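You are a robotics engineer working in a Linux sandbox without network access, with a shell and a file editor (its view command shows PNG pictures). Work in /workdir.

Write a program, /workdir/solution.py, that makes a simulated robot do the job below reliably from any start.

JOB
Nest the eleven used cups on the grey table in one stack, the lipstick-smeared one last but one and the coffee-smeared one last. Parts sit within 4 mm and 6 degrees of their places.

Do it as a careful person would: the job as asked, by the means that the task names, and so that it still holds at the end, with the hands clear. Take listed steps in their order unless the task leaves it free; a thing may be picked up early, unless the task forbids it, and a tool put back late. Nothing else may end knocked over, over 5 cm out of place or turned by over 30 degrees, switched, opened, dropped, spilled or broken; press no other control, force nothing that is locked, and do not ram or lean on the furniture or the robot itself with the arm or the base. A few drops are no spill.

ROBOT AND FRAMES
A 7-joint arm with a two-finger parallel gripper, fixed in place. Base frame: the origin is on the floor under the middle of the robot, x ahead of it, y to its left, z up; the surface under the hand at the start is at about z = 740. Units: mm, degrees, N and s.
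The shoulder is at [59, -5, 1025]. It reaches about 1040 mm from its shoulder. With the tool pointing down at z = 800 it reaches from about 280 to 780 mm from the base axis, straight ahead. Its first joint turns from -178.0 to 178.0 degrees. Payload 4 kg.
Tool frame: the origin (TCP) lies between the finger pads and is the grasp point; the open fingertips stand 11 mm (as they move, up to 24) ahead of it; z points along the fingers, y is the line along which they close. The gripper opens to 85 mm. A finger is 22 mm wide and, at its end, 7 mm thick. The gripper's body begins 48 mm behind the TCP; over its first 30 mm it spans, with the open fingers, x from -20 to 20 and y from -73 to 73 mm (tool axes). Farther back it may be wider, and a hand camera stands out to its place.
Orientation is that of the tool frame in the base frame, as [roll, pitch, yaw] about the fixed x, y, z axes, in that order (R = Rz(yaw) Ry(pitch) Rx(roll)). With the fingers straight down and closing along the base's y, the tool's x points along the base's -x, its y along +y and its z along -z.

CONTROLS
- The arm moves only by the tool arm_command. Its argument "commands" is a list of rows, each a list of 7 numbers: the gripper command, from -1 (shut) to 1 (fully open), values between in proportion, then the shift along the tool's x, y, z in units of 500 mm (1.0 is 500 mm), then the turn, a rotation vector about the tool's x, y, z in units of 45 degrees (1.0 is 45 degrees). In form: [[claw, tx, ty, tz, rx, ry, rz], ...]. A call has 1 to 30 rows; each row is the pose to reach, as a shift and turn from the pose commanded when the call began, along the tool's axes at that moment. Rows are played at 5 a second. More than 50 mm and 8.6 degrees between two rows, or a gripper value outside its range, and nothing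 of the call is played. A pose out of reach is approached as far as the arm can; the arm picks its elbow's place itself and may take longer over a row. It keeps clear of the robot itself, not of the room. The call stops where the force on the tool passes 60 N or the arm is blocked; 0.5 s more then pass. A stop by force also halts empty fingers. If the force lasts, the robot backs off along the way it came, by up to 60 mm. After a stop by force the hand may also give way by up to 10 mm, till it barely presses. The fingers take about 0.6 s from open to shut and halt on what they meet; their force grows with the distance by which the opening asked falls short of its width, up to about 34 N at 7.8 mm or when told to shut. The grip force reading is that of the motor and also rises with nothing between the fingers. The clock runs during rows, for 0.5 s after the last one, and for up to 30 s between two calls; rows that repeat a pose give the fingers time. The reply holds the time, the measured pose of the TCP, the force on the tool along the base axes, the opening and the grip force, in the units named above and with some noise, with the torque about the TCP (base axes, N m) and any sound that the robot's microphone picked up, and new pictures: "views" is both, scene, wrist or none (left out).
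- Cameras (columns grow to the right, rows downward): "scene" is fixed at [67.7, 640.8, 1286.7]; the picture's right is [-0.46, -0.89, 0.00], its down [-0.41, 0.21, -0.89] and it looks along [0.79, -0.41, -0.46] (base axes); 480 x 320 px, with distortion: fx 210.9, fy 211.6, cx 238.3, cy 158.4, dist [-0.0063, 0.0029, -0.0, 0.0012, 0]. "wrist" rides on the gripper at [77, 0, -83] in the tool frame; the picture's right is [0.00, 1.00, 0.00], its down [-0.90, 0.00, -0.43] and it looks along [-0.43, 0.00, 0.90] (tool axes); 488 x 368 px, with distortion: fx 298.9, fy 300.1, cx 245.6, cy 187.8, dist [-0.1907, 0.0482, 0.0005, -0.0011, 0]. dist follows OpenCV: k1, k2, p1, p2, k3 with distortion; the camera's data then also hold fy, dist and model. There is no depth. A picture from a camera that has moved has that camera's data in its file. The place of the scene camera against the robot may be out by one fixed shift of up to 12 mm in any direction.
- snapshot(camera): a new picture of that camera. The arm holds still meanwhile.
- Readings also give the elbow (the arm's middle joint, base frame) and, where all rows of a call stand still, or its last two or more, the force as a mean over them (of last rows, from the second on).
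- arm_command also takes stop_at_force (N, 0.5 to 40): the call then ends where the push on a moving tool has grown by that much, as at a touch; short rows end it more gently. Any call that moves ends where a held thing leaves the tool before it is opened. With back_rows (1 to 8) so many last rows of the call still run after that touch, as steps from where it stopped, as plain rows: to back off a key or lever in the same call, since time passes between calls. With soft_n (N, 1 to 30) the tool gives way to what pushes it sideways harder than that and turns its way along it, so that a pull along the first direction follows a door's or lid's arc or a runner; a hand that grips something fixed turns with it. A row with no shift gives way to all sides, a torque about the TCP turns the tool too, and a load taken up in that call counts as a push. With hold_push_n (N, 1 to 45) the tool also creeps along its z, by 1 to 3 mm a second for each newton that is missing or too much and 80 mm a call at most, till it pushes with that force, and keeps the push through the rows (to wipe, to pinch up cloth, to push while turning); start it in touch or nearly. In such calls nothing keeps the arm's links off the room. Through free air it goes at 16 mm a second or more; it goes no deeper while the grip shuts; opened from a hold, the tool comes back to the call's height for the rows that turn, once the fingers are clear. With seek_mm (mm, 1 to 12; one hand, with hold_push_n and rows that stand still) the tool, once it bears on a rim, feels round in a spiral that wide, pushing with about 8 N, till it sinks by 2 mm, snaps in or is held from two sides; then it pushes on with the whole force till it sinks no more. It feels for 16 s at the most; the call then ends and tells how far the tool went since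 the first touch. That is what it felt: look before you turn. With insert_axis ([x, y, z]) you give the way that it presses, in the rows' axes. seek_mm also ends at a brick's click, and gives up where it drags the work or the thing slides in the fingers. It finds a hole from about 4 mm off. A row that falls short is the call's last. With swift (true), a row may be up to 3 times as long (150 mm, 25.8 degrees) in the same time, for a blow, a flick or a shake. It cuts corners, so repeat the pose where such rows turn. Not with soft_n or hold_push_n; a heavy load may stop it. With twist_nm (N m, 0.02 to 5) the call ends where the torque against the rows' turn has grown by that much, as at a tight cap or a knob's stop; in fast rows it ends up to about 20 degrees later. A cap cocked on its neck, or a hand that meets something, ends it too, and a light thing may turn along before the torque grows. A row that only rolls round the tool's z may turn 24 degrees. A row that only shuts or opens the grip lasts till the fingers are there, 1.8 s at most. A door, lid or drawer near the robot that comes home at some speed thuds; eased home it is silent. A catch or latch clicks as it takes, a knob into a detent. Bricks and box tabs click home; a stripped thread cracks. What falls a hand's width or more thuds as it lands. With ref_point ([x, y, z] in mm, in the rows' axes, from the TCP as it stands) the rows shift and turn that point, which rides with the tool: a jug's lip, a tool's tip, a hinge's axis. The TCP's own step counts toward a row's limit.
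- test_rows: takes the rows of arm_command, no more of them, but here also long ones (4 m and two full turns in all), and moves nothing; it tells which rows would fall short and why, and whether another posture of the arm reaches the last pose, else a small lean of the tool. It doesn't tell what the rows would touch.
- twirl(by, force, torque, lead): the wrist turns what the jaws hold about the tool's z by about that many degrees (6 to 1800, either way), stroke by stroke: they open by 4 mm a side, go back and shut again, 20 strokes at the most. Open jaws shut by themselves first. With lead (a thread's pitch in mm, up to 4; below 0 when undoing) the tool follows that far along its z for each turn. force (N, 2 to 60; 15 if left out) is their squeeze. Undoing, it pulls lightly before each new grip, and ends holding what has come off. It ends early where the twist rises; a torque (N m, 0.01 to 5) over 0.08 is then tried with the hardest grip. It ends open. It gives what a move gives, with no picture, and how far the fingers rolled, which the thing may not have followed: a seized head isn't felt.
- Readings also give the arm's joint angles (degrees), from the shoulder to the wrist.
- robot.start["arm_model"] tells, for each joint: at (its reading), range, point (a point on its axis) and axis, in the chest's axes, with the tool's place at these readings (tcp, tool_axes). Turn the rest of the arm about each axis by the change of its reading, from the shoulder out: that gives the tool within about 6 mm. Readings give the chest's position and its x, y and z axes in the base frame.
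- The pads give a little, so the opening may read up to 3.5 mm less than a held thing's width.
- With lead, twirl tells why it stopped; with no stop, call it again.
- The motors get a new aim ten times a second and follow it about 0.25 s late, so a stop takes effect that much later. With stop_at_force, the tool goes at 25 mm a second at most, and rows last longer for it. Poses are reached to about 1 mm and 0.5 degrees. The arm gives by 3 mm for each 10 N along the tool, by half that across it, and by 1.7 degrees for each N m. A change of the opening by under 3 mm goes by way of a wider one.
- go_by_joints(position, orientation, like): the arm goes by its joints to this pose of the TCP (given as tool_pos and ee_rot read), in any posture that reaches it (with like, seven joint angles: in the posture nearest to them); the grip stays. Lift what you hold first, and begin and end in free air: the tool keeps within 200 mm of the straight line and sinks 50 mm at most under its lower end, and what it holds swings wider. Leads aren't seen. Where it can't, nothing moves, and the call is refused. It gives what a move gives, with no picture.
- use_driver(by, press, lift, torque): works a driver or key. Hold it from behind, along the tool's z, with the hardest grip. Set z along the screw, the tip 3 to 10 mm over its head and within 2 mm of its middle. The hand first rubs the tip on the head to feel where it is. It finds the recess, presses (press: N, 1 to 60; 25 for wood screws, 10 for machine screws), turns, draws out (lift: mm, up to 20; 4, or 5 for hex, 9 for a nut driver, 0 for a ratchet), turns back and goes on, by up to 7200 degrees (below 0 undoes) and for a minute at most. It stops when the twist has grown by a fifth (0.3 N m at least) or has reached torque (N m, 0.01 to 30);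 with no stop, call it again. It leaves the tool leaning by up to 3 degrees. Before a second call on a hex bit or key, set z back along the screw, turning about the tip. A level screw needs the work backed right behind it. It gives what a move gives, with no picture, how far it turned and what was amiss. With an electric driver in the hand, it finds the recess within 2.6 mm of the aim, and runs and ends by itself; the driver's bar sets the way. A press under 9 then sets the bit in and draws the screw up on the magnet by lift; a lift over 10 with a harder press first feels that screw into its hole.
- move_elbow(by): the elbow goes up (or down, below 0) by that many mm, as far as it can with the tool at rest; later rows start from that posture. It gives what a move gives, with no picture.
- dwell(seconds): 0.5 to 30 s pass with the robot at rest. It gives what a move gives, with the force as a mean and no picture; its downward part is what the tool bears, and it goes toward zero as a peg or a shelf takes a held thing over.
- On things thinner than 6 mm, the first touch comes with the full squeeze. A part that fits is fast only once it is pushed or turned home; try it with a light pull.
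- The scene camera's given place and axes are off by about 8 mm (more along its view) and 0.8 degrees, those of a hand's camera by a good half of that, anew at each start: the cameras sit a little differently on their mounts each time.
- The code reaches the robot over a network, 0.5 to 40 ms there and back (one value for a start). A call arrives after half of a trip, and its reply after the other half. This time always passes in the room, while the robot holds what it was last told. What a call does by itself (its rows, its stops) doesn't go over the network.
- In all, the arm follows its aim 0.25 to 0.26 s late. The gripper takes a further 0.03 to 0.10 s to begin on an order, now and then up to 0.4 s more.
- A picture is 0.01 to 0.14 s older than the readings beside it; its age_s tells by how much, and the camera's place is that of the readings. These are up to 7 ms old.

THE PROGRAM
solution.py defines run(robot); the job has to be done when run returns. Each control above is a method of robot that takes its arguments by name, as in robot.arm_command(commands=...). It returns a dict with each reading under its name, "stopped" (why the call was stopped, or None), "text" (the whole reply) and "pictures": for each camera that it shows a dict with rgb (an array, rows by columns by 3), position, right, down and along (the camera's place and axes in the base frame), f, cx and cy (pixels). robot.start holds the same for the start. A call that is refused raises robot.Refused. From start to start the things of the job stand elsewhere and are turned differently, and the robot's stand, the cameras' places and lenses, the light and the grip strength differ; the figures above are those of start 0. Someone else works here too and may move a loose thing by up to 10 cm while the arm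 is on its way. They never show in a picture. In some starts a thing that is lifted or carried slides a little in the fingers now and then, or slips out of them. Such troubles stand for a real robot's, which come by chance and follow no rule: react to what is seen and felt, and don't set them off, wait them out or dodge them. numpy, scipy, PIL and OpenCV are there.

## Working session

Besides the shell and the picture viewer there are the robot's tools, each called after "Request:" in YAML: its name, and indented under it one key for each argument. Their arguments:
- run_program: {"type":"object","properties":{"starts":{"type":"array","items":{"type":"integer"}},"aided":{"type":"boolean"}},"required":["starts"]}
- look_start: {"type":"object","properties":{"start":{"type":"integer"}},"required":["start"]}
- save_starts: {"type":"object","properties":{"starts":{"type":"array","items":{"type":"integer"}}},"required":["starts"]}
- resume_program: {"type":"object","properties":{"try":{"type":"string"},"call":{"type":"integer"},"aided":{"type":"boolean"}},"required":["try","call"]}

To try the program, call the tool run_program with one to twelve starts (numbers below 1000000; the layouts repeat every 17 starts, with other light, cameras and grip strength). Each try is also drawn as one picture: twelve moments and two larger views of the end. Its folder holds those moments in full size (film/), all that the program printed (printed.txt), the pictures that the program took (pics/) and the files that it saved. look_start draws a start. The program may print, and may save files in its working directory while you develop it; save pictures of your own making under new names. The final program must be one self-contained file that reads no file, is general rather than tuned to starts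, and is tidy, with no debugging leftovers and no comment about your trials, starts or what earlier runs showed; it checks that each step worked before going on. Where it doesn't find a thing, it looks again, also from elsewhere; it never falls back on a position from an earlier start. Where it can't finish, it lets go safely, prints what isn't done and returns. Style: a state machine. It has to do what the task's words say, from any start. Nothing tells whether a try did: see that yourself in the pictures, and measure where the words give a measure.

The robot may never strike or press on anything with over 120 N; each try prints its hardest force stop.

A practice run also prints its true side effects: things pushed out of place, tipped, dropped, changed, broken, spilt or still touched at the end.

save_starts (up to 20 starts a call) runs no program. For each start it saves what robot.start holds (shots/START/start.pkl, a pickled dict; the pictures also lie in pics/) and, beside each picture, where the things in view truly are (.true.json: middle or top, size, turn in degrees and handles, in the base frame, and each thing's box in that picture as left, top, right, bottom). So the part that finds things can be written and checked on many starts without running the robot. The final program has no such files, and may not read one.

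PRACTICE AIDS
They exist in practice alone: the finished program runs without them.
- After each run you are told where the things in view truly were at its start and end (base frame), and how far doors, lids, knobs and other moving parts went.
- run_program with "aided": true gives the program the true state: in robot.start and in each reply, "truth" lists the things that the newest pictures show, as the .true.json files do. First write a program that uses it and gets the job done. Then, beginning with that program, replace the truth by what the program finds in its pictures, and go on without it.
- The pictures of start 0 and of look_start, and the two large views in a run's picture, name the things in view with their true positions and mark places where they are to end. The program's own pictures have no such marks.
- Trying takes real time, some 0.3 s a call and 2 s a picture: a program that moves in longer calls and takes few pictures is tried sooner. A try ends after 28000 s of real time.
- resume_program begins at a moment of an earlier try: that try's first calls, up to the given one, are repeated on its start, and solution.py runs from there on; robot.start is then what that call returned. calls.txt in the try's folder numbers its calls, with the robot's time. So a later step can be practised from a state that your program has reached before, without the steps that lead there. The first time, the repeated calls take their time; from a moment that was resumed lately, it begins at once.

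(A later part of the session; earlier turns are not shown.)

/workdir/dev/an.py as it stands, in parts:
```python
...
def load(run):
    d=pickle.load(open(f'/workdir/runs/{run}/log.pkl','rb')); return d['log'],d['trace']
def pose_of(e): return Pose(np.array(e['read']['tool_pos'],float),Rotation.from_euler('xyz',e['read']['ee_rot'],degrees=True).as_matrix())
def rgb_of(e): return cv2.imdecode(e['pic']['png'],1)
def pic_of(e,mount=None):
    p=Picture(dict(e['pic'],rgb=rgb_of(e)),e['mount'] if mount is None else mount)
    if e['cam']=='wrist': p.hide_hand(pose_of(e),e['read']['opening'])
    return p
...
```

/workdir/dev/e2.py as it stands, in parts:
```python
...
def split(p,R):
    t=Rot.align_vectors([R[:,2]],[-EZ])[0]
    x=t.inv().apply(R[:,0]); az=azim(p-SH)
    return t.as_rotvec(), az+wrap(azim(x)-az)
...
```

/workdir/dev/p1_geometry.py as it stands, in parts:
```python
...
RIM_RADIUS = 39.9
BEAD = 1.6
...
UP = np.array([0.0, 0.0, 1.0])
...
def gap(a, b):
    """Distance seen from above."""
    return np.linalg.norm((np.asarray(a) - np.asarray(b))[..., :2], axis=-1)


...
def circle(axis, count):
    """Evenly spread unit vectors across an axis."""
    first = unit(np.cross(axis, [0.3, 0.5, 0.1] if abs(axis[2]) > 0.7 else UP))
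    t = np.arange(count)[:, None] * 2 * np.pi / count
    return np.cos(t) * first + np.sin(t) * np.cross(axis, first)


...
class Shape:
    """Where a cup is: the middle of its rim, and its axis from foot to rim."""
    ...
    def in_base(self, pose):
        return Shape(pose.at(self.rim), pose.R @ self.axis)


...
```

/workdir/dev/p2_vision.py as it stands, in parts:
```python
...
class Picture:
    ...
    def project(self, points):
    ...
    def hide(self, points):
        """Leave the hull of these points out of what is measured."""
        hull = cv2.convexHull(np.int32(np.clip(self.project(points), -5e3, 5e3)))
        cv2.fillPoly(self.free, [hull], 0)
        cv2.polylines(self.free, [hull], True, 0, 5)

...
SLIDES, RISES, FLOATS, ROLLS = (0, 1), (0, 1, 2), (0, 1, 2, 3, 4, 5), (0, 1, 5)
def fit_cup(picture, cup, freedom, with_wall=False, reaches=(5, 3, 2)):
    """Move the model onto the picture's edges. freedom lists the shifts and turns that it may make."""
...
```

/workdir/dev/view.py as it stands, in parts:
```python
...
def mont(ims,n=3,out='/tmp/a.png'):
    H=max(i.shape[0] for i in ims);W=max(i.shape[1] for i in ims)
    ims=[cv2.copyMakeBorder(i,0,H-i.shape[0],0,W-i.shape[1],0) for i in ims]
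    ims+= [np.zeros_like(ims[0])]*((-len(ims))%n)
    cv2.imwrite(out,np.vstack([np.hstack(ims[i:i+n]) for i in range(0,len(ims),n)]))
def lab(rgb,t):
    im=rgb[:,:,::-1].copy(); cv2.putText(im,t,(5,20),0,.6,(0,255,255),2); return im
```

```bash
cd /workdir/dev && cat p2_vision.py
```

```text
# ------------------------------------------------------------------------------------ vision

def sample(image, pixels):
    grid = np.clip(pixels, -1e4, 1e4).astype(np.float32).reshape(len(pixels), -1, 2)
    values = cv2.remap(image, grid, None, cv2.INTER_LINEAR)
    return values.reshape(pixels.shape[:-1] + image.shape[2:])


class Picture:
    """A picture with its camera's model. mount is a shift and a turn that correct the camera's place."""

    def __init__(self, data, mount=np.zeros(6)):
        self.data = data
        self.rgb = np.asarray(data["rgb"], np.float32)
        self.white = self.rgb.min(axis=2)
        self.red = self.rgb @ np.float32([1, -2, 1])
        self.free = np.ones_like(self.white)
        self.place(mount)

    def place(self, mount):
        axes = np.column_stack([self.data[name] for name in ("right", "down", "along")])
        self.eye = np.asarray(self.data["position"]) + axes @ mount[:3]
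        self.axes = axes @ turn(mount[3:], 1)
        self.lens = np.array([[self.data["f"], 0, self.data["cx"]],
                              [0, self.data.get("fy", self.data["f"]), self.data["cy"]], [0, 0, 1]])
        self.dist = np.asarray(self.data.get("dist", np.zeros(5)), float)

    def project(self, points):
        local = (points - self.eye) @ self.axes
        x, y = (local[..., i] / np.maximum(local[..., 2], 1) for i in (0, 1))
        k1, k2, p1, p2, k3 = self.dist
        r2 = x * x + y * y
        gain = 1 + r2 * (k1 + r2 * (k2 + r2 * k3))
        bent = np.stack([x * gain + 2 * p1 * x * y + p2 * (r2 + 2 * x * x),
                         y * gain + 2 * p2 * x * y + p1 * (r2 + 2 * y * y)], axis=-1)
        return bent * np.diag(self.lens)[:2] + self.lens[:2, 2]

    def on_plane(self, pixels, z):
        """Where the rays of these pixels meet a level plane; rays that miss it are left out."""
        flat = cv2.undistortPoints(np.float64(pixels).reshape(-1, 1, 2), self.lens, self.dist)[:, 0]
        rays = np.column_stack([flat, np.ones(len(flat))]) @ self.axes.T
        rays = rays[rays[:, 2] < -0.1]
        return self.eye + rays * ((z - self.eye[2]) / rays[:, 2:])

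    def hide(self, points):
        """Leave the hull of these points out of what is measured."""
        hull = cv2.convexHull(np.int32(np.clip(self.project(points), -5e3, 5e3)))
        cv2.fillPoly(self.free, [hull], 0)
        cv2.polylines(self.free, [hull], True, 0, 5)

    def hide_hand(self, pose, opening):
        half = opening / 2
        for x, y, front in ((11, half + 11, 24), (14, half + 17, -13), (17, half + 33, -24), (18, 65, -36)):
            self.hide(pose.at(list(product((-x, x), (-y, y), (-48, front)))))

    def red_points(self, z):
        """The cup-red pixels, put on a level plane."""
        rows, columns = np.nonzero(self.red_mask())
        return self.on_plane(np.column_stack([columns, rows]), z) if len(rows) else np.zeros((0, 3))

    def red_mask(self):
        share = cv2.GaussianBlur(self.red, (0, 0), 1) / (self.rgb.sum(axis=2) + 60)
        return (share > 0.16) & (self.free > 0)


def rim_candidates(picture, z):
    """Middles of bright rings as large as a cup's rim, with the picture put on a level plane."""
    cell = 1.5
    span = np.arange(-1, 1, cell / np.clip(1.25 * (picture.eye[2] - z), 200, 480))
    span = span * cell / (span[1] - span[0])
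    ahead = picture.axes[:, 2]
    middle = picture.eye + ahead * (z - picture.eye[2]) / min(ahead[2], -0.5)
    x, y = np.meshgrid(middle[0] + span, middle[1] + span)
    pixels = picture.project(np.dstack([x, y, np.full_like(x, z)]))
    flat = cv2.GaussianBlur(sample(picture.white, pixels), (0, 0), 0.6)
    seen = cv2.erode(sample(picture.free, pixels), np.ones((7, 7)))

    def moved(image, by):
        return cv2.warpAffine(image, np.float32([[1, 0, -by[0]], [0, 1, -by[1]]]), image.shape[::-1])

    radii = RIM_RADIUS / cell + np.array([-1.5, 0, 1.5])
    votes = np.zeros((len(radii),) + flat.shape, np.float32)
    count = np.zeros_like(flat)
    directions = circle(UP, 36)[:18]
    for direction in directions:
        flanks = moved(flat, 2.6 * direction), moved(flat, -2.6 * direction)
        ridge = np.minimum(flat - (flanks[0] + flanks[1]) / 2, 12 + 2 * (flat - np.maximum(*flanks)))
        ridge = np.clip(ridge / 20, 0, 1) * seen
        for way in (direction, -direction):
            count += moved(seen, radii[1] * way)
            for vote, radius in zip(votes, radii):
                vote += moved(ridge, radius * way)
    score = votes.max(axis=0) / np.maximum(count, 1.5 * len(directions))
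    peaks = (score > 0.42) & (score == cv2.dilate(score, np.ones((25, 25))))
    return [np.array([x[i, j], y[i, j], z]) for i, j in zip(*np.nonzero(peaks))]


def model_edges(picture, cup, with_wall):
    """The cup's edges that face the camera: points, directions along them, and for the edges of its
    red paint a point on the red side. The rim's points come first; their count is given too."""
    around = circle(cup.axis, 60)
    eye = picture.eye - cup.rim
    height = eye @ cup.axis
    towards = eye - height * cup.axis

    def facing(outward):
        return (outward @ towards - TAPER * height - WALL_RADIUS) / np.linalg.norm(eye)

    shown = around if height > 0 else around[facing(around) > 0]
    points, along = [cup.rim + RIM_RADIUS * shown], [np.cross(cup.axis, shown)]
    inside = [np.tile(cup.rim, (len(shown), 1))]
    limit = (WALL_RADIUS + TAPER * height) / max(np.linalg.norm(towards), 1e-6)
    if with_wall and abs(limit) < 0.9:
        front = around[::2][facing(around[::2]) > 0.06]
        for depth, way in BAND_EDGES:
            points.append(cup.wall(depth, front))
            along.append(np.cross(cup.axis, front))
            inside.append(cup.wall(depth + 2 * way, front))
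        depths = np.array([16, 22, 28, 34, 57, 64, 71, 78, 85])
        for side in (-1, 1):
            outward = turn(cup.axis, side * np.degrees(np.arccos(limit))) @ unit(towards)
            points.append(cup.wall(depths, outward))
            along.append(np.tile(cup.axis + TAPER * outward, (len(depths), 1)))
            inside.append(cup.wall(depths, unit(towards)))
    return np.vstack(points), np.vstack(along), np.vstack(inside), len(shown)


def match_edges(picture, cup, with_wall, reach):
    """Search across each visible edge of the model, reach mm either way, for the edge in the picture."""
    points, along, inside, rim_count = model_edges(picture, cup, with_wall)
    if not len(points):
        return None
    pixels = picture.project(points)
    along = unit(picture.project(points + 0.5 * along) - pixels)
    across = along[:, ::-1] * [1, -1]
    across *= np.where(((picture.project(inside) - pixels) * across).sum(axis=1) < 0, -1, 1)[:, None]
    scale = picture.lens[0, 0] / np.linalg.norm(points - picture.eye, axis=1)
    kernel = np.arange(-12, 13) * 0.25
    offsets = np.arange(-reach - 3, reach + 3.1, 0.25)
    line = pixels[:, None] + (across * scale[:, None])[:, None] * offsets[:, None]
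    strips = [line + (along * scale[:, None] * s)[:, None] for s in (-1, 0, 1)]
    bar = (abs(kernel) <= 1.25) / 11 - (abs(kernel) >= 1.75) / 12
    step = np.sign(kernel) * np.exp(-kernel ** 2 / 2)
    on_rim = np.arange(len(points)) < rim_count
    ridge, edge = (cv2.filter2D(sum(sample(image, strip) for strip in strips) / 3, -1,
                                np.float32(weights[None]))[:, 12:-12]
                   for image, weights in ((picture.white, bar), (picture.red, step / abs(step).sum())))
    response = np.where(on_rim[:, None], ridge, edge)
    best = np.argmax(response * (1 - 0.3 * (offsets[12:-12] / reach) ** 2), axis=1)
    rows = np.arange(len(points))
    from_rim = np.linalg.norm(pixels[:, None] - pixels[None, on_rim], axis=2).min(axis=1, initial=1e4)
    visible = (sample(picture.free, line[:, ::4]).min(axis=1) > 0.99) & (on_rim | (from_rim > 5 * scale))
    found = (response[rows, best] > 9) & (best > 0) & (best < response.shape[1] - 1)
    weights = across / scale[:, None]
    return (points[visible], line[rows, best + 12][visible], weights[visible], found[visible],
            on_rim[visible])


@dataclass
class Fit:
    """A cup fitted to a picture, with the number of edge points in view and of those that agree."""
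    cup: Shape
    rim_seen: int = 0
    rim_hits: int = 0
    wall_seen: int = 0
    wall_hits: int = 0

    @property
    def hits(self):
        return self.rim_hits + self.wall_hits

    @property
    def support(self):
        return self.hits / max(self.rim_seen + self.wall_seen, 1)


SLIDES, RISES, FLOATS, ROLLS = (0, 1), (0, 1, 2), (0, 1, 2, 3, 4, 5), (0, 1, 5)


def fit_cup(picture, cup, freedom, with_wall=False, reaches=(5, 3, 2)):
    """Move the model onto the picture's edges. freedom lists the shifts and turns that it may make."""
    freedom = list(freedom)
    for reach in reaches + (None,):
        matched = match_edges(picture, cup, with_wall, reach or 2)
        if matched is None or matched[3].sum() < 8:
            return Fit(cup)
        points, targets, weights, found, on_rim = matched

        def misses(moved):
            return ((picture.project(moved) - targets) * weights).sum(axis=1)

        error = misses(points)
        if reach is None:
            hit = found & (abs(error) < 0.9)
            return Fit(cup, on_rim.sum(), hit[on_rim].sum(), (~on_rim).sum(), hit[~on_rim].sum())
        motions = list(np.eye(3)) + [np.radians(np.cross(axis, points - cup.rim)) for axis in np.eye(3)]
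        slopes = np.column_stack([(misses(points + 0.1 * motions[i]) - error) / 0.1 for i in freedom])
        change = np.zeros(6)
        for spread in (1.0, 0.4, 0.2, 0.2):
            trust = found / (1 + ((error + slopes @ change[freedom]) / (spread * reach)) ** 2)
            normal = slopes.T @ (slopes * trust[:, None]) + 0.02 * np.eye(len(freedom))
            change[freedom] = -np.linalg.solve(normal, slopes.T @ (trust * error))
        cup = Shape(cup.rim + change[:3], turn(change[3:], 1) @ cup.axis)


def measure_rim(picture, rim, freedom=RISES, least=30):
    """The rim of the standing cup that is expected here, or None if it is not there."""
    fit = fit_cup(picture, Shape(np.asarray(rim, float), UP), freedom)
    return fit.cup.rim if fit.rim_hits >= max(least, 0.7 * fit.rim_seen) else None


def find_rims(picture, z):
    """The rims of all standing cups whose height is near z."""
    rims = []
    for candidate in rim_candidates(picture, z):
        rim = measure_rim(picture, candidate)
        if rim is not None and all(gap(rim, other) > 30 for other in rims):
            rims.append(rim)
    return rims


def find_held(picture, pose, expected):
    """The cup in the fingers, in the tool's frame. It may have slid or swung from where it was."""
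    def fitted(cup, reaches):
        return fit_cup(picture, cup.in_base(pose), FLOATS, True, reaches)

    def pinched(fit):
        cup = fit.cup.in_tool(pose)
        points = cup.rim + RIM_RADIUS * circle(cup.axis, 72)
        return np.any((abs(points - [0, 0, 6]) < [16, 5, 24]).all(axis=1))

    best = fitted(expected, (5, 4, 3, 2))
    if best.support < 0.85 or not pinched(best):
        side = np.sign(expected.rim[1])
        fits = [best]
        for slide, swung, lean in product((0, 9, 18), range(-60, 61, 10), (9, 17)):
            R = turn([0, 1, 0], swung) @ turn([1, 0, 0], side * lean)
            rim = np.array([0, 0, TIP_AHEAD - PINCH_DEPTH + slide]) + R @ [0, side * (RIM_RADIUS - 1), 0]
            fits.append(fitted(Shape(rim, -R[:, 2]), (8, 6, 4, 3, 2)))
        best = max(fits, key=lambda fit: fit.hits * fit.support * pinched(fit))
    good = best.support > 0.6 and best.hits >= 25 and pinched(best)
    return best.cup.in_tool(pose) if good else None


def smears(picture, rim):
    """How pink the inside is just under the rim, and how dark and brown lower down."""
    depths = np.arange(2.0, 20.0, 2.0)[:, None]
    wall = Shape(rim, UP).wall(depths, 0.987 * circle(UP, 120)[None])
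    red, green, blue = np.moveaxis(np.log(sample(picture.rgb, picture.project(wall)) + 5), 2, 0)

    def strongest_patch(values):
        smooth = gaussian_filter1d(values.mean(axis=0), 2.2, mode="wrap")
        return (smooth - (np.roll(smooth, 10) + np.roll(smooth, -10)) / 2).max()

    return strongest_patch((red + blue - 2 * green)[:4]), strongest_patch(-(green + blue)[1:] / 2)


def calibrate(sightings, mount):
    """The hand camera's mount under which all sightings of each cup agree, at a standing cup's height.

    A sighting is a picture and a rim's middle in its camera's axes.
    """
    def places(trial):
        for picture in {id(picture): picture for picture, _ in sightings}.values():
            picture.place(trial)
        return np.array([picture.eye + picture.axes @ local for picture, local in sightings])

    first = places(mount)
    same = gap(first[:, None], first[None]) < 35
    noise = np.array([np.linalg.norm(local) for _, local in sightings])[:, None] * [0.002, 0.002, 0.005]
    share = same / noise[:, 0] ** 2
    share /= share.sum(axis=1, keepdims=True)

    def residuals(trial):
        rims = places(trial)
        wanted = share @ rims
        wanted[:, 2] = RIM_Z
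        return np.r_[((rims - wanted) / noise).ravel(), trial / [5, 5, 12, 0.5, 0.5, 0.5]]

    mount = least_squares(residuals, mount, loss="soft_l1").x
    places(mount)
    return mount
```

```bash
cd /workdir/dev && cat p4_job.py wrap.py an.py view.py
```

```text
# --------------------------------------------------------------------------------------- job

@dataclass(eq=False)
class Pile:
    """One standing cup, or several in each other. rim is that of the top one."""
    rim: np.ndarray
    count: int = 1
    pink: float = None      # None until it has been looked into
    brown: float = None


class Job:
    """The state machine. Each state is a method that returns the next one."""

    def __init__(self, robot):
        self.arm = Arm(robot)
        self.scene = Picture(robot.start["pictures"]["scene"])
        self.piles = []          # all standing cups, the stack among them
        self.sites = []          # places where a cup has stood: table with nothing else on it
        self.stack = None
        self.target = None       # the cup that is being fetched
        self.grasp = None        # how it is to be pinched
        self.held = None         # its shape in the tool's frame, once it is in the fingers
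        self.clue = None         # where to look first for what is missing
        self.sightings = []      # what the camera is calibrated from
        self.setbacks = 0
        self.problem = None

    def run(self):
        state = self.prepare
        while state is not None:
            state = state()

    # ---- what is known

    def loose(self):
        return [pile for pile in self.piles if pile is not self.stack]

    def rims(self, *left_out):
        return [pile.rim for pile in self.piles if pile not in left_out]

    def missing(self):
        return CUP_COUNT - sum(pile.count for pile in self.piles) - (self.held is not None)

    def ceiling(self):
        """The height above which the hand may travel."""
        return max([CLUTTER_Z] + [rim[2] for rim in self.rims()]) + 15

    def strangeness(self, pose):
        """How far the low parts of the hand stick out from the cups' sites, where things may stand."""
        centres, radii = hand_balls(pose, LOOK_OPENING)
        outside = gap(centres[:, None], np.array(self.sites)[None]).min(axis=1) + radii - 70
        return np.maximum(outside, 0) @ np.where(centres[:, 2] - radii < CLUTTER_Z, 1.0, 0.1)

    def setback(self, what, state):
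        print(what)
        self.setbacks += 1
        if self.setbacks > 40:
            self.problem = "too many setbacks"
            return self.give_up
        return state

    # ---- looking

    def viewpoint(self, point, distance, roll=None):
        """A tool pose from which the camera looks down on a point, clear of the fingers in the picture."""
        inward = heading(azimuth(self.arm.shoulder - point))
        plane, now = azimuth(-inward), self.arm.yaw(self.arm.pose)
        wanted = now if roll is None else plane + roll
        for slope in (0, 8, -8, 16, -16, 24, 32, 40):
            tip = turn(np.cross(UP, inward), slope)
            options = []
            for yaw in plane + np.arange(-120, 121, 15):
                R = tip @ Pose.from_angles(point, yaw, [0, 12, 0]).R
                pose = Pose(point + tip @ UP * distance - R @ CAMERA_AT, R)
                pose = pose.shifted(UP * max(0, self.ceiling() - hand_bottom(pose, LOOK_OPENING)))
                if self.arm.reaches(pose):
                    options.append((abs(yaw - wanted), pose))
            if options:
                return min(options, key=lambda option: option[0])[1]
        return None

    def look_at(self, point, distance, roll=None):
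        pose = self.viewpoint(np.asarray(point, float), distance, roll)
        if pose is not None:
            self.travel(pose)
        return self.look()

    def look(self):
        picture = self.arm.look()
        if self.held is not None:
            picture.hide(self.held.in_base(self.arm.pose).outline())
        return picture

    def rise(self):
        """Go straight up until the hand and what it holds are above everything."""
        pose = self.arm.pose
        bottom = hand_bottom(pose, self.arm.opening)
        if self.held is not None:
            bottom = min(bottom, self.held.in_base(pose).outline()[:, 2].min())
        if bottom < self.ceiling() - 5:
            self.arm.move(pose.shifted(UP * (self.ceiling() - bottom)), speed=100)

    def travel(self, pose):
        """Go to a pose above everything; if the arm falls short, go by way of its plain posture."""
        self.rise()
        if self.held is not None:
            return self.arm.move(pose)
        joints = self.arm.reading["joint angles"]
        if abs(joints[2]) < 50 and self.arm.move(pose, speed=180, arc=True, grip=LOOK_OPENING):
            return True
        self.arm.move(self.arm.pose.shifted(UP * max(0, self.ceiling() + 120 - self.arm.pose.p[2])))
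        plane = azimuth(self.arm.wrist(pose))
        self.arm.take_posture(self.high_pose(plane, self.arm.yaw(pose) - plane))
        return self.arm.move(pose, arc=True, grip=LOOK_OPENING)

    def high_pose(self, plane, roll):
        place = self.arm.shoulder + 450 * heading(plane)
        return Pose.from_angles(np.r_[place[:2], TABLE_Z + 400], plane + roll, np.zeros(3))

    def sweep_points(self):
        """Points on an arc round the robot, those with the most red in the scene picture first."""
        red = self.scene.red_points(TABLE_Z + CUP_HEIGHT / 2)
        points = [np.r_[(self.arm.shoulder + 530 * heading(plane))[:2], RIM_Z] for plane in range(-120, 121, 20)]
        return sorted(points, key=lambda point: -np.sum(gap(red, point) < 250))

    def note_rims(self, picture):
        """Bring the list of standing cups up to date with a picture."""
        rims = []
        for z in {RIM_Z, self.stack.rim[2] if self.stack else RIM_Z}:
            for rim in find_rims(picture, z):
                if (RIM_Z - 25 < rim[2] < RIM_Z + 90 and gap(rim, self.arm.shoulder) < 950
                        and all(gap(rim, other) > 30 for other in rims)):
                    rims.append(rim)
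        for pile in list(self.piles):
            if all(gap(pile.rim, rim) > 30 for rim in rims):
                fit = fit_cup(picture, Shape(pile.rim, UP), SLIDES)
                if fit.rim_seen > 54 and fit.support < 0.5:
                    self.piles.remove(pile)
        for rim in rims:
            if all(gap(rim, pile.rim) > 30 for pile in self.piles):
                self.piles = [pile for pile in self.piles if gap(rim, pile.rim) > 70] + [Pile(rim)]
        self.note_sightings(picture, rims)

    def note_sightings(self, picture, rims):
        if self.sightings is not None:
            self.sightings += [(picture, (rim - picture.eye) @ picture.axes) for rim in rims]

    # ---- states

    def prepare(self):
        self.arm.move(self.arm.pose.shifted(UP * max(0, TABLE_Z + 380 - self.arm.pose.p[2])), grip=LOOK_OPENING)
        plane = azimuth(self.sweep_points()[0] - self.arm.shoulder)
        self.arm.take_posture(self.high_pose(plane, 90))
        return self.survey

    def survey(self):
        """Look over the table from high up until all cups are accounted for."""
        for roll in (90, -90):
            for point in self.sweep_points():
                self.note_rims(self.look_at(point, 370, roll))
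                if self.missing() <= 0:
                    break
            if self.sightings:
                self.arm.mount = calibrate(self.sightings, self.arm.mount)
            if self.missing() <= 0:
                break
        return self.inspect

    def inspect(self):
        """Look into each cup that is new, for its exact place and its smears."""
        fresh = sorted((pile for pile in self.piles if pile.pink is None),
                       key=lambda pile: azimuth(pile.rim - self.arm.shoulder))
        seen = []
        for index, pile in enumerate(fresh):
            roll = None if self.sightings is None else 100 - 200 * index / len(fresh)
            picture = self.look_at(np.r_[pile.rim[:2], max(pile.rim[2], RIM_Z)], 165, roll)
            rims = find_rims(picture, pile.rim[2])
            self.note_sightings(picture, rims)
            rim = min(rims, key=lambda rim: gap(rim, pile.rim), default=None)
            if rim is None or gap(rim, pile.rim) > 30:
                self.piles.remove(pile)
                self.clue = pile.rim
                continue
            pile.pink, pile.brown = smears(picture, rim)
            seen.append((pile, picture, (rim - picture.eye) @ picture.axes))
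        if self.sightings:
            self.arm.mount = calibrate(self.sightings, self.arm.mount)
            self.sightings = None
        for pile, picture, local in seen:
            pile.rim = picture.eye + picture.axes @ local
            pile.count = max(1, 1 + round((pile.rim[2] - RIM_Z) / PITCH))
            self.sites.append(pile.rim.copy())
        return self.choose

    def search(self):
        """Look for what is not where it was: first around the clue, then over the whole table."""
        for roll in (None, 90, -90, 0):
            self.note_rims(self.look_at(np.r_[self.clue[:2], RIM_Z], 300, roll))
            if self.missing() <= 0:
                return self.inspect
        self.problem = "a cup is lost"
        return self.give_up

    def choose(self):
        """Pick the stack's first cup if there is none yet, and the cup to go in next."""
        if self.missing() != 0:
            self.problem = f"{self.missing()} missing"
            return self.give_up
        loose = self.loose()
        if not loose:
            return self.finish
        coffee = max(loose, key=lambda pile: pile.brown)
        lipstick = max((pile for pile in loose if pile is not coffee), key=lambda pile: pile.pink, default=None)
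        plain = [pile for pile in loose if pile not in (coffee, lipstick)]
        if self.stack is None:
            self.stack = max(plain, key=self.shelter)
            return self.choose
        self.target = min(plain, key=lambda pile: gap(pile.rim, self.stack.rim), default=lipstick or coffee)
        return self.approach

    def shelter(self, pile):
        """How well a cup suits as the stack's foot: deep among the others, and in easy reach."""
        hull = cv2.convexHull(np.float32([rim[:2] for rim in self.rims()]))
        depth = cv2.pointPolygonTest(hull, tuple(map(float, pile.rim[:2])), True)
        return depth - 2 * max(0, abs(gap(pile.rim, self.arm.shoulder) - 480) - 140)

    def plan_pinch(self):
        """The best way to pinch the target: in reach, clear of the other cups, from the side of free table."""
        cup = Shape(self.target.rim, UP)
        others = self.rims(self.target)
        sites = np.array([site for site in self.sites if gap(site, cup.rim) > 50])
        options = []
        for slant in (0, 12, -12, 24, -24, 34, -34):
            for bearing, side in product(range(0, 360, 15), (1, -1)):
                grasp = (heading(bearing), side, slant, PINCH_DEPTH - abs(slant) / 8)
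                pose = pinch_pose(cup, *grasp)
                if not (self.arm.reaches(pose) and self.arm.reaches(self.above(pose))):
                    continue
                room = clearance(pose, LOOK_OPENING, others)
                behind = cup.rim + 90 * heading(bearing)
                cost = (6 * abs(slant) + 12 * max(0, 15 - room) + 1000 * (room < 2) + self.strangeness(pose)
                        + gap(sites, behind).min() + max(0, 90 - gap(np.array(others), behind).min())
                        + 0.1 * abs(self.arm.yaw(pose) - self.arm.yaw(self.arm.pose)))
                options.append((cost, grasp))
        return min(options, key=lambda option: option[0])[1] if options else None

    def above(self, pose):
        return pose.shifted(UP * (self.ceiling() - hand_bottom(pose, LOOK_OPENING)))

    def lost_target(self, what):
        self.piles.remove(self.target)
        self.clue = self.target.rim
        return self.setback(what, self.search)

    def approach(self):
        """Bring the hand over the cup and see that the cup is still there."""
        self.grasp = self.plan_pinch()
        if self.grasp is None:
            self.problem = "a cup is out of reach"
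            return self.give_up
        if not self.travel(self.above(pinch_pose(Shape(self.target.rim, UP), *self.grasp))):
            return self.setback("The hand did not get over the cup.", self.choose)
        rim = measure_rim(self.look(), self.target.rim, SLIDES)
        if rim is None:
            return self.lost_target("The cup is not where it was.")
        self.target.rim = rim
        return self.pinch

    def pinch(self):
        """Lower the fingers astride the rim and shut them."""
        cup = Shape(self.target.rim, UP)
        arrived = self.arm.move(pinch_pose(cup, *self.grasp), guard=3)
        rim = measure_rim(self.look(), cup.rim, SLIDES, least=15) if arrived else None
        if rim is None or gap(rim, cup.rim) > 5:
            return self.lost_target("The cup is not between the fingers.")
        self.arm.set_grip(0)
        if self.arm.opening < 2:
            self.arm.set_grip(LOOK_OPENING)
            return self.lost_target("The fingers shut on nothing.")
        self.held = cup.in_tool(self.arm.pose)
        self.piles.remove(self.target)
        return self.lift

    def measure_held(self):
        """Look at the cup in the fingers. Gives the picture with the cup hidden, or None if it is gone."""
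        if self.arm.opening < 2:
            return None
        picture = self.arm.look()
        held = find_held(picture, self.arm.pose, self.held)
        if held is None:
            print('held not seen')
            return None
        self.held = held
        picture.hide(held.in_base(self.arm.pose).outline())
        return picture

    def dropped(self):
        """The cup has left the fingers: let it come to rest, then find it."""
        self.clue = self.held.in_base(self.arm.pose).middle()
        self.held = None
        self.arm.reading = self.arm.robot.dwell(seconds=1.5)
        return self.setback("The cup slipped out of the fingers.", self.search)

    def carry_height(self):
        """Height of the held cup's rim at which its foot clears all standing cups."""
        return max(rim[2] for rim in self.rims()) + CUP_HEIGHT + 15

    def lift(self):
        """Lift the cup above the others, drawing it in if it is at the end of the arm's reach."""
        pose = self.arm.pose
        goal = pose.shifted(UP * (self.carry_height() - self.held.in_base(pose).rim[2]))
        inward = heading(azimuth(self.arm.shoulder - goal.p))
        goal = next((goal.shifted(inward * by) for by in range(0, 60, 5)
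                     if self.arm.reaches(goal.shifted(inward * by))), goal)
        self.arm.move(goal, speed=80)
        return self.carry if self.measure_held() is not None else self.dropped

    def seated(self, yaw):
        """The tool pose with the held cup upright in the stack, as low as the fingertips allow."""
        R = Pose.from_angles(np.zeros(3), yaw, np.zeros(3)).R @ swing(self.held.axis, -UP)
        pose = Pose(self.stack.rim + UP * (PITCH + 2) - R @ self.held.rim, R)
        tips = pose.at(list(product((-11, 11), (-10, 10), [TIP_AHEAD])))
        return pose.shifted(UP * max(0, self.stack.rim[2] + BEAD + 3 - tips[:, 2].min()))

    def hovering(self, yaw):
        pose = self.seated(yaw)
        return pose.shifted(UP * (self.carry_height() - self.held.in_base(pose).rim[2]))

    def plan_yaw(self):
        """The yaw at which the hand best fits over the stack."""
        now = self.arm.yaw(self.arm.pose)
        options = []
        for yaw in now + np.arange(-180, 180, 10):
            pose = self.seated(yaw)
            if self.arm.reaches(pose) and self.arm.reaches(self.hovering(yaw)):
                room = clearance(pose, RELEASE_OPENING, self.rims(self.stack))
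                cost = 12 * max(0, 15 - room) + 1000 * (room < 2) + self.strangeness(pose)
                options.append((cost + 0.5 * abs(self.arm.yaw(pose) - now), yaw))
        return min(options)[1] if options else None

    def carry(self):
        """Bring the cup upright over the stack, and look at both."""
        self.yaw = self.plan_yaw()
        for _ in range(4):
            self.arm.move(self.hovering(self.yaw), speed=120, pivot=self.held.middle())
            picture = self.measure_held()
            if picture is None:
                return self.dropped
            rim = measure_rim(picture, self.stack.rim, SLIDES, least=14)
            if rim is None or gap(rim, self.stack.rim) > 4:
                self.problem = f"stack moved {rim} {self.stack.rim}"
                return self.give_up
            cup = self.held.in_base(self.arm.pose)
            if gap(cup.middle(), self.stack.rim) < 4 and angle_between(cup.axis, UP) < 3:
                return self.insert
        return self.setback("The cup does not come to rest over the stack.", self.carry)

    def insert(self):
        """Lower the cup into the stack and let it go."""
        self.arm.move(self.hovering(self.yaw), pivot=self.held.middle())
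        arrived = self.arm.move(self.seated(self.yaw), guard=2.5)
        self.arm.look()
        if not arrived:
            print('insert stop', self.arm.reading['stopped'], self.arm.pose.p - self.seated(self.yaw).p)
        self.arm.set_grip(RELEASE_OPENING)
        self.held = None
        return self.check

    def check(self):
        """See that the stack has grown by one cup."""
        expected = self.stack.rim + UP * PITCH
        picture = self.look_at(expected, 165)
        rim = measure_rim(picture, expected)
        if rim is None or abs(rim[2] - expected[2]) > 2.5:
            self.problem = f"check failed {rim} {expected}"
            return self.give_up
        self.stack.count += 1
        self.stack.rim = np.r_[rim[:2], RIM_Z + PITCH * (self.stack.count - 1)]
        return self.choose

    def finish(self):
        self.arm.move(self.arm.pose.shifted(UP * 60))
        print("The cups are nested in one stack.")

    def give_up(self):
        print("Not done:", self.problem)


def run(robot):
    Job(robot).run()


# ---- development wrapper
import pickle as _pk, os as _os
class _Spy:
    def __init__(s, r): s.r=r; s.start=r.start; s.Refused=r.Refused; s.log=[]; s.last=r.start; s.state=''; s.n=0
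    def __getattr__(s, name):
        def call(**kw):
            rep=getattr(s.r,name)(**kw); s.n+=1
            if 'tool_pos' in rep: s.last=rep
            e=dict(n=s.n,call=name,state=s.state,kw={k:v for k,v in kw.items() if k!='commands'},rows=len(kw.get('commands',[])),read={k:v for k,v in s.last.items() if k not in('pictures','truth','arm_model')},truth=rep.get('truth'),mount=s.job.arm.mount.copy())
            for c,p in (rep.get('pictures') or {}).items():
                p=dict(p); p['png']=cv2.imencode('.png',p.pop('rgb'))[1]; e['pic']=p; e['cam']=c
            s.log.append(e)
            return rep
        return call
def run(robot):
    spy=_Spy(robot); job=Job(spy); spy.job=job
    if '_hook' in globals(): _hook(job,spy)
    state=_first(job) if '_first' in globals() else job.prepare
    trace=[]
    try:
        while state is not None:
            spy.state=state.__name__
            trace.append((spy.n,spy.state,[(p.rim.copy(),p.count,p.pink,p.brown,p is job.stack) for p in job.piles],None if job.held is None else (job.held.rim,job.held.axis),job.grasp))
            state=state()
    finally:
        _pk.dump(dict(log=spy.log,trace=trace),open('log.pkl','wb'))
import pickle,sys,glob
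exec(open('/workdir/dev/p1_geometry.py').read()+open('/workdir/dev/p2_vision.py').read())
from view import *
def load(run):
    d=pickle.load(open(f'/workdir/runs/{run}/log.pkl','rb')); return d['log'],d['trace']
def pose_of(e): return Pose(np.array(e['read']['tool_pos'],float),Rotation.from_euler('xyz',e['read']['ee_rot'],degrees=True).as_matrix())
def rgb_of(e): return cv2.imdecode(e['pic']['png'],1)
def pic_of(e,mount=None):
    p=Picture(dict(e['pic'],rgb=rgb_of(e)),e['mount'] if mount is None else mount)
    if e['cam']=='wrist': p.hide_hand(pose_of(e),e['read']['opening'])
    return p
def events(run):
    log,tr=load(run); out=[]; k=0; prev=None
    for n,st,piles,held,g in tr:
        if st=='lift': k+=1; prev=held
        elif held is not None and prev is not None:
            d=np.linalg.norm(held[0]-prev[0]); a=angle_between(held[1],prev[1])
            if d>3.5 or a>4: out.append(f'#{k} call{n} before {st}: drim={(held[0]-prev[0]).round()} ang={a:.0f} slant={g[2]}')
            prev=held
        if st in('dropped','search','give_up','right'): out.append(f'#{k} call{n} {st}')
    stops=[(e['n'],e['state'],e['read']['stopped'][8:50]) for e in log if e['call']!='snapshot' and e['read']['stopped']]
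    print(run,'mount',log[-1]['mount'].round(1),out,stops)
if __name__=='__main__':
    for r in sorted(glob.glob(f'/workdir/runs/{sys.argv[1]}*')): events(r.split('/')[-1])
import pickle,cv2,numpy as np,sys
def mont(ims,n=3,out='/tmp/a.png'):
    H=max(i.shape[0] for i in ims);W=max(i.shape[1] for i in ims)
    ims=[cv2.copyMakeBorder(i,0,H-i.shape[0],0,W-i.shape[1],0) for i in ims]
    ims+= [np.zeros_like(ims[0])]*((-len(ims))%n)
    cv2.imwrite(out,np.vstack([np.hstack(ims[i:i+n]) for i in range(0,len(ims),n)]))
def lab(rgb,t):
    im=rgb[:,:,::-1].copy(); cv2.putText(im,t,(5,20),0,.6,(0,255,255),2); return im
```

```bash
cd /workdir/dev && cat > t10.py <<'E'
from an import *
ims=[]
for run in ('007_start8','007_start10'):
    log,tr=load(run)
    pics=[e for e in log if 'pic' in e][-3:]
    for e in pics:
        im=lab(rgb_of(e),f"{run} {e['n']} {e['state']}")
        p=pic_of(e)
        st=[x for x in tr[-1][2] if x[4]][0]
        for q in p.project(st[0]+RIM_RADIUS*circle(UP,60)): cv2.circle(im,tuple(np.int32(q)),1,(0,255,0),-1)
        ims.append(im)
    print(tr[-1][3],tr[-1][4],st)
mont(ims)
E
python3 t10.py; ls /workdir/runs/007_start8 /workdir/runs/007_start8/film | head -40
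```

```text
(array([ 0.24547766, 37.76835023,  6.32781458]), array([ 0.40650816,  0.2043201 , -0.89050795])) (array([-1.0000000e+00,  1.2246468e-16,  0.0000000e+00]), -1, 24, 27.0) (array([489.66379376, 353.29753196, 876.2       ]), 5, np.float32(0.009327981), np.float32(0.09653473), True)
(array([-0.33114911, 37.55910339,  6.9104196 ]), array([ 0.4000178 ,  0.20529336, -0.89321912])) (array([-0.96592583, -0.25881905,  0.        ]), -1, 24, 27.0) (array([452.72585193, 381.75380532, 869.1       ]), 4, np.float32(0.006865645), np.float32(0.053860664), True)
/workdir/runs/007_start8:
calls.txt
film
film.png
log.pkl
pics
printed.txt
solution.py

/workdir/runs/007_start8/film:
00_0s.png
01_22s.png
02_35s.png
03_49s.png
04_60s.png
05_72s.png
06_92s.png
07_108s.png
08_121s.png
09_137s.png
10_155s.png
11_176s.png
```

View /tmp/a.png

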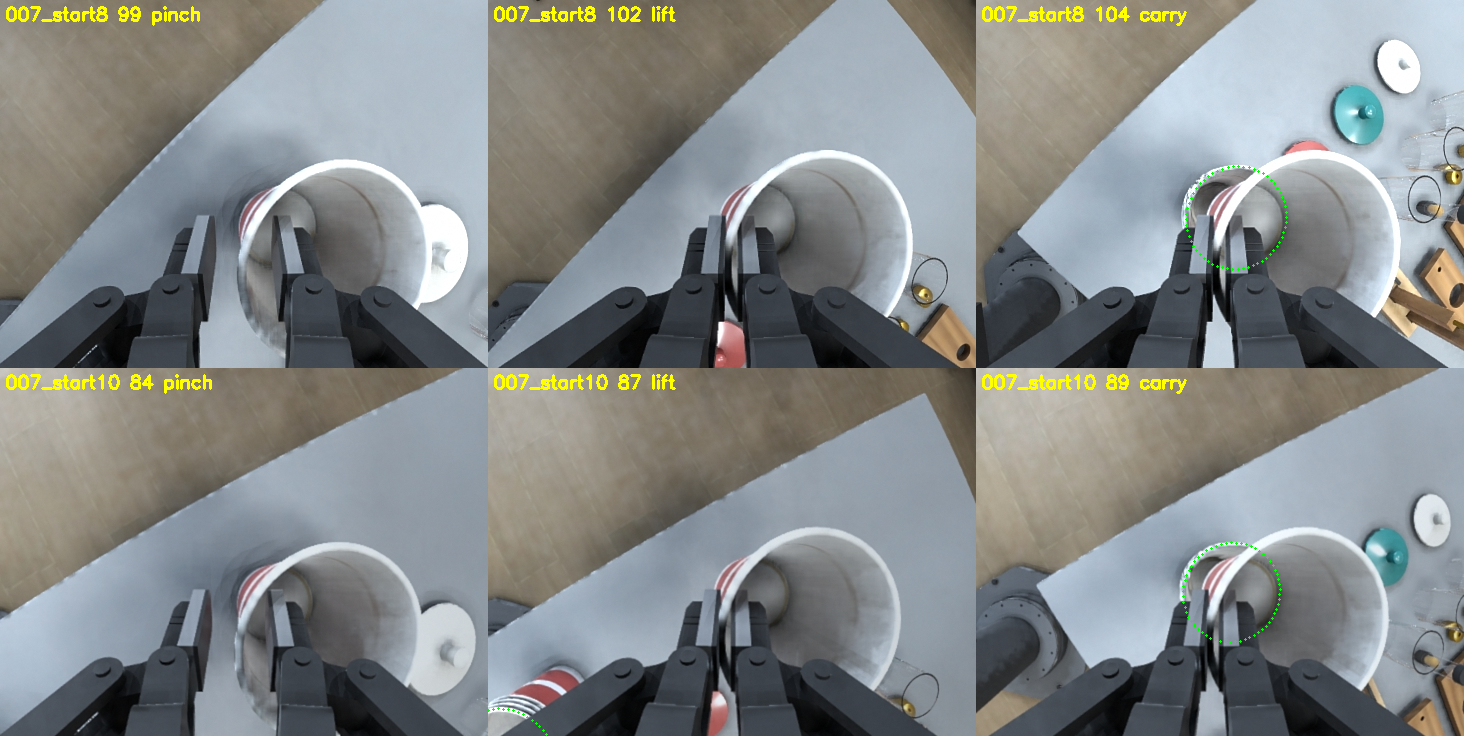

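```bash
cd /workdir/dev && cat > t11.py <<'E'
from an import *
ims=[]
import glob
for run in sorted(glob.glob('/workdir/runs/00[67]*')):
    run=run.split('/')[-1]
    log,tr=load(run)
    row=[]
    for i,(n,st,piles,held,g) in enumerate(tr):
        if st!='insert': continue
        e=[e for e in log if e['n']>n and 'pic' in e][0]
        p=pic_of(e); s=[x for x in piles if x[4]][0]
        cup=Shape(*held).in_base(pose_of(e))
        # refit held rim only
        f0=fit_cup(p,cup,(0,1,2))
        p.hide(f0.cup.rim+(RIM_RADIUS+BEAD)*circle(f0.cup.axis,24))
        f=fit_cup(p,Shape(s[0],UP),SLIDES)
        row.append(f"{g[2]}:{f0.rim_hits}/{f0.rim_seen},{np.linalg.norm(f0.cup.rim-cup.rim):.0f}|{f.rim_hits}/{f.rim_seen},{gap(f.cup.rim,s[0]):.0f}")
        if (g[2]!=0 or s[1] in(1,10)) and len(ims)<9:
            im=lab(rgb_of(e),f"{run} {e['n']} sl{g[2]} n{s[1]}")
            for q in p.project(s[0]+RIM_RADIUS*circle(UP,60)): cv2.circle(im,tuple(np.int32(q)),1,(0,255,0),-1)
            ims.append(im)
    print(run,' '.join(row))
mont(ims)
E
python3 t11.py
```

```text
006_start0 0:28/28,0|21/21,1 0:28/28,0|12/16,2 0:27/27,0|18/20,1 0:28/28,1|19/20,1 12:28/28,0|0/0,0 0:28/28,1|18/19,1 0:29/29,1|19/21,1 0:27/27,1|19/20,1 0:28/28,1|19/22,1 0:28/28,0|17/20,1
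006_start1 0:27/27,1|20/20,1 0:27/27,1|19/20,1 0:27/27,1|19/19,1 0:32/32,1|0/0,0 0:26/26,0|18/19,1 0:24/24,1|21/24,1 0:27/27,1|18/20,1 0:27/27,1|19/21,1 0:27/27,0|20/20,1 0:26/27,1|18/19,1
006_start12 0:28/28,0|19/19,1 0:34/34,0|0/0,0 0:27/27,1|18/20,1 0:28/28,1|21/21,1 0:28/28,0|20/21,1 0:27/27,0|19/20,1 0:25/25,1|21/22,1 0:28/28,0|19/20,1 0:28/28,0|17/18,0 0:28/28,0|18/19,1
006_start5 0:27/27,0|18/19,1 0:26/26,0|18/19,0 0:28/28,0|18/19,0 0:27/27,0|17/19,1 0:26/26,0|17/20,1 0:26/26,0|20/22,1 0:26/26,1|21/22,1 0:26/26,0|20/21,1 0:27/27,1|15/18,1 0:27/27,0|19/20,1
007_start10 0:27/27,0|18/19,2 0:28/28,1|18/20,2 0:27/27,0|15/20,3
007_start2 0:27/27,0|19/21,1 0:28/28,1|19/21,1 0:27/27,1|18/18,1 0:27/27,1|20/21,1 0:28/28,1|16/17,1 0:27/27,0|21/21,1 0:28/28,1|18/20,1 0:26/26,0|18/19,1 0:27/27,0|20/21,1 0:27/27,1|16/20,1
007_start3 0:29/29,1|22/22,1 0:28/28,1|20/22,1 0:29/29,0|20/20,2 0:27/27,1|21/22,1 0:28/28,0|19/21,1 0:28/28,1|19/19,1 0:29/29,1|17/20,1 0:27/27,1|21/22,1 0:29/29,0|19/21,1 0:28/28,0|14/19,1
007_start4 0:27/27,1|21/21,1 0:28/28,0|20/22,1 0:27/27,1|22/22,1 0:28/28,0|20/21,1 0:27/27,0|17/21,1 0:28/28,1|20/20,0 0:28/28,1|22/23,1 0:27/27,0|18/19,1 0:28/28,1|19/21,1 0:23/26,1|19/19,1
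007_start6 0:28/28,0|18/18,1 0:28/28,1|17/20,1 0:28/28,0|19/20,2 0:28/28,0|18/19,1 0:28/28,0|18/19,1 0:28/28,0|18/20,1 0:28/28,1|18/20,1 0:27/27,1|19/21,1 0:28/28,0|20/21,1 0:29/29,0|13/18,1
007_start7 0:29/29,0|21/21,1 0:28/28,1|17/19,2 0:29/29,1|20/20,1 0:28/28,1|19/20,3 0:28/29,0|17/20,1 0:29/29,0|21/21,1 0:28/28,0|21/23,2 0:29/29,0|18/18,2 0:28/28,0|18/19,2 0:28/28,1|18/21,2
007_start8 0:26/28,0|19/19,1 0:27/27,0|18/20,3 0:27/27,0|18/20,2 0:27/27,0|18/20,2
007_start9 0:28/28,0|19/19,1 0:27/27,1|18/21,1 0:28/28,0|18/19,1 0:27/27,0|18/21,1 0:27/27,1|19/21,1 0:26/27,0|19/20,1 0:28/28,0|14/17,1 0:28/28,0|18/18,1 0:27/27,0|17/20,2 0:27/27,1|16/19,2
```

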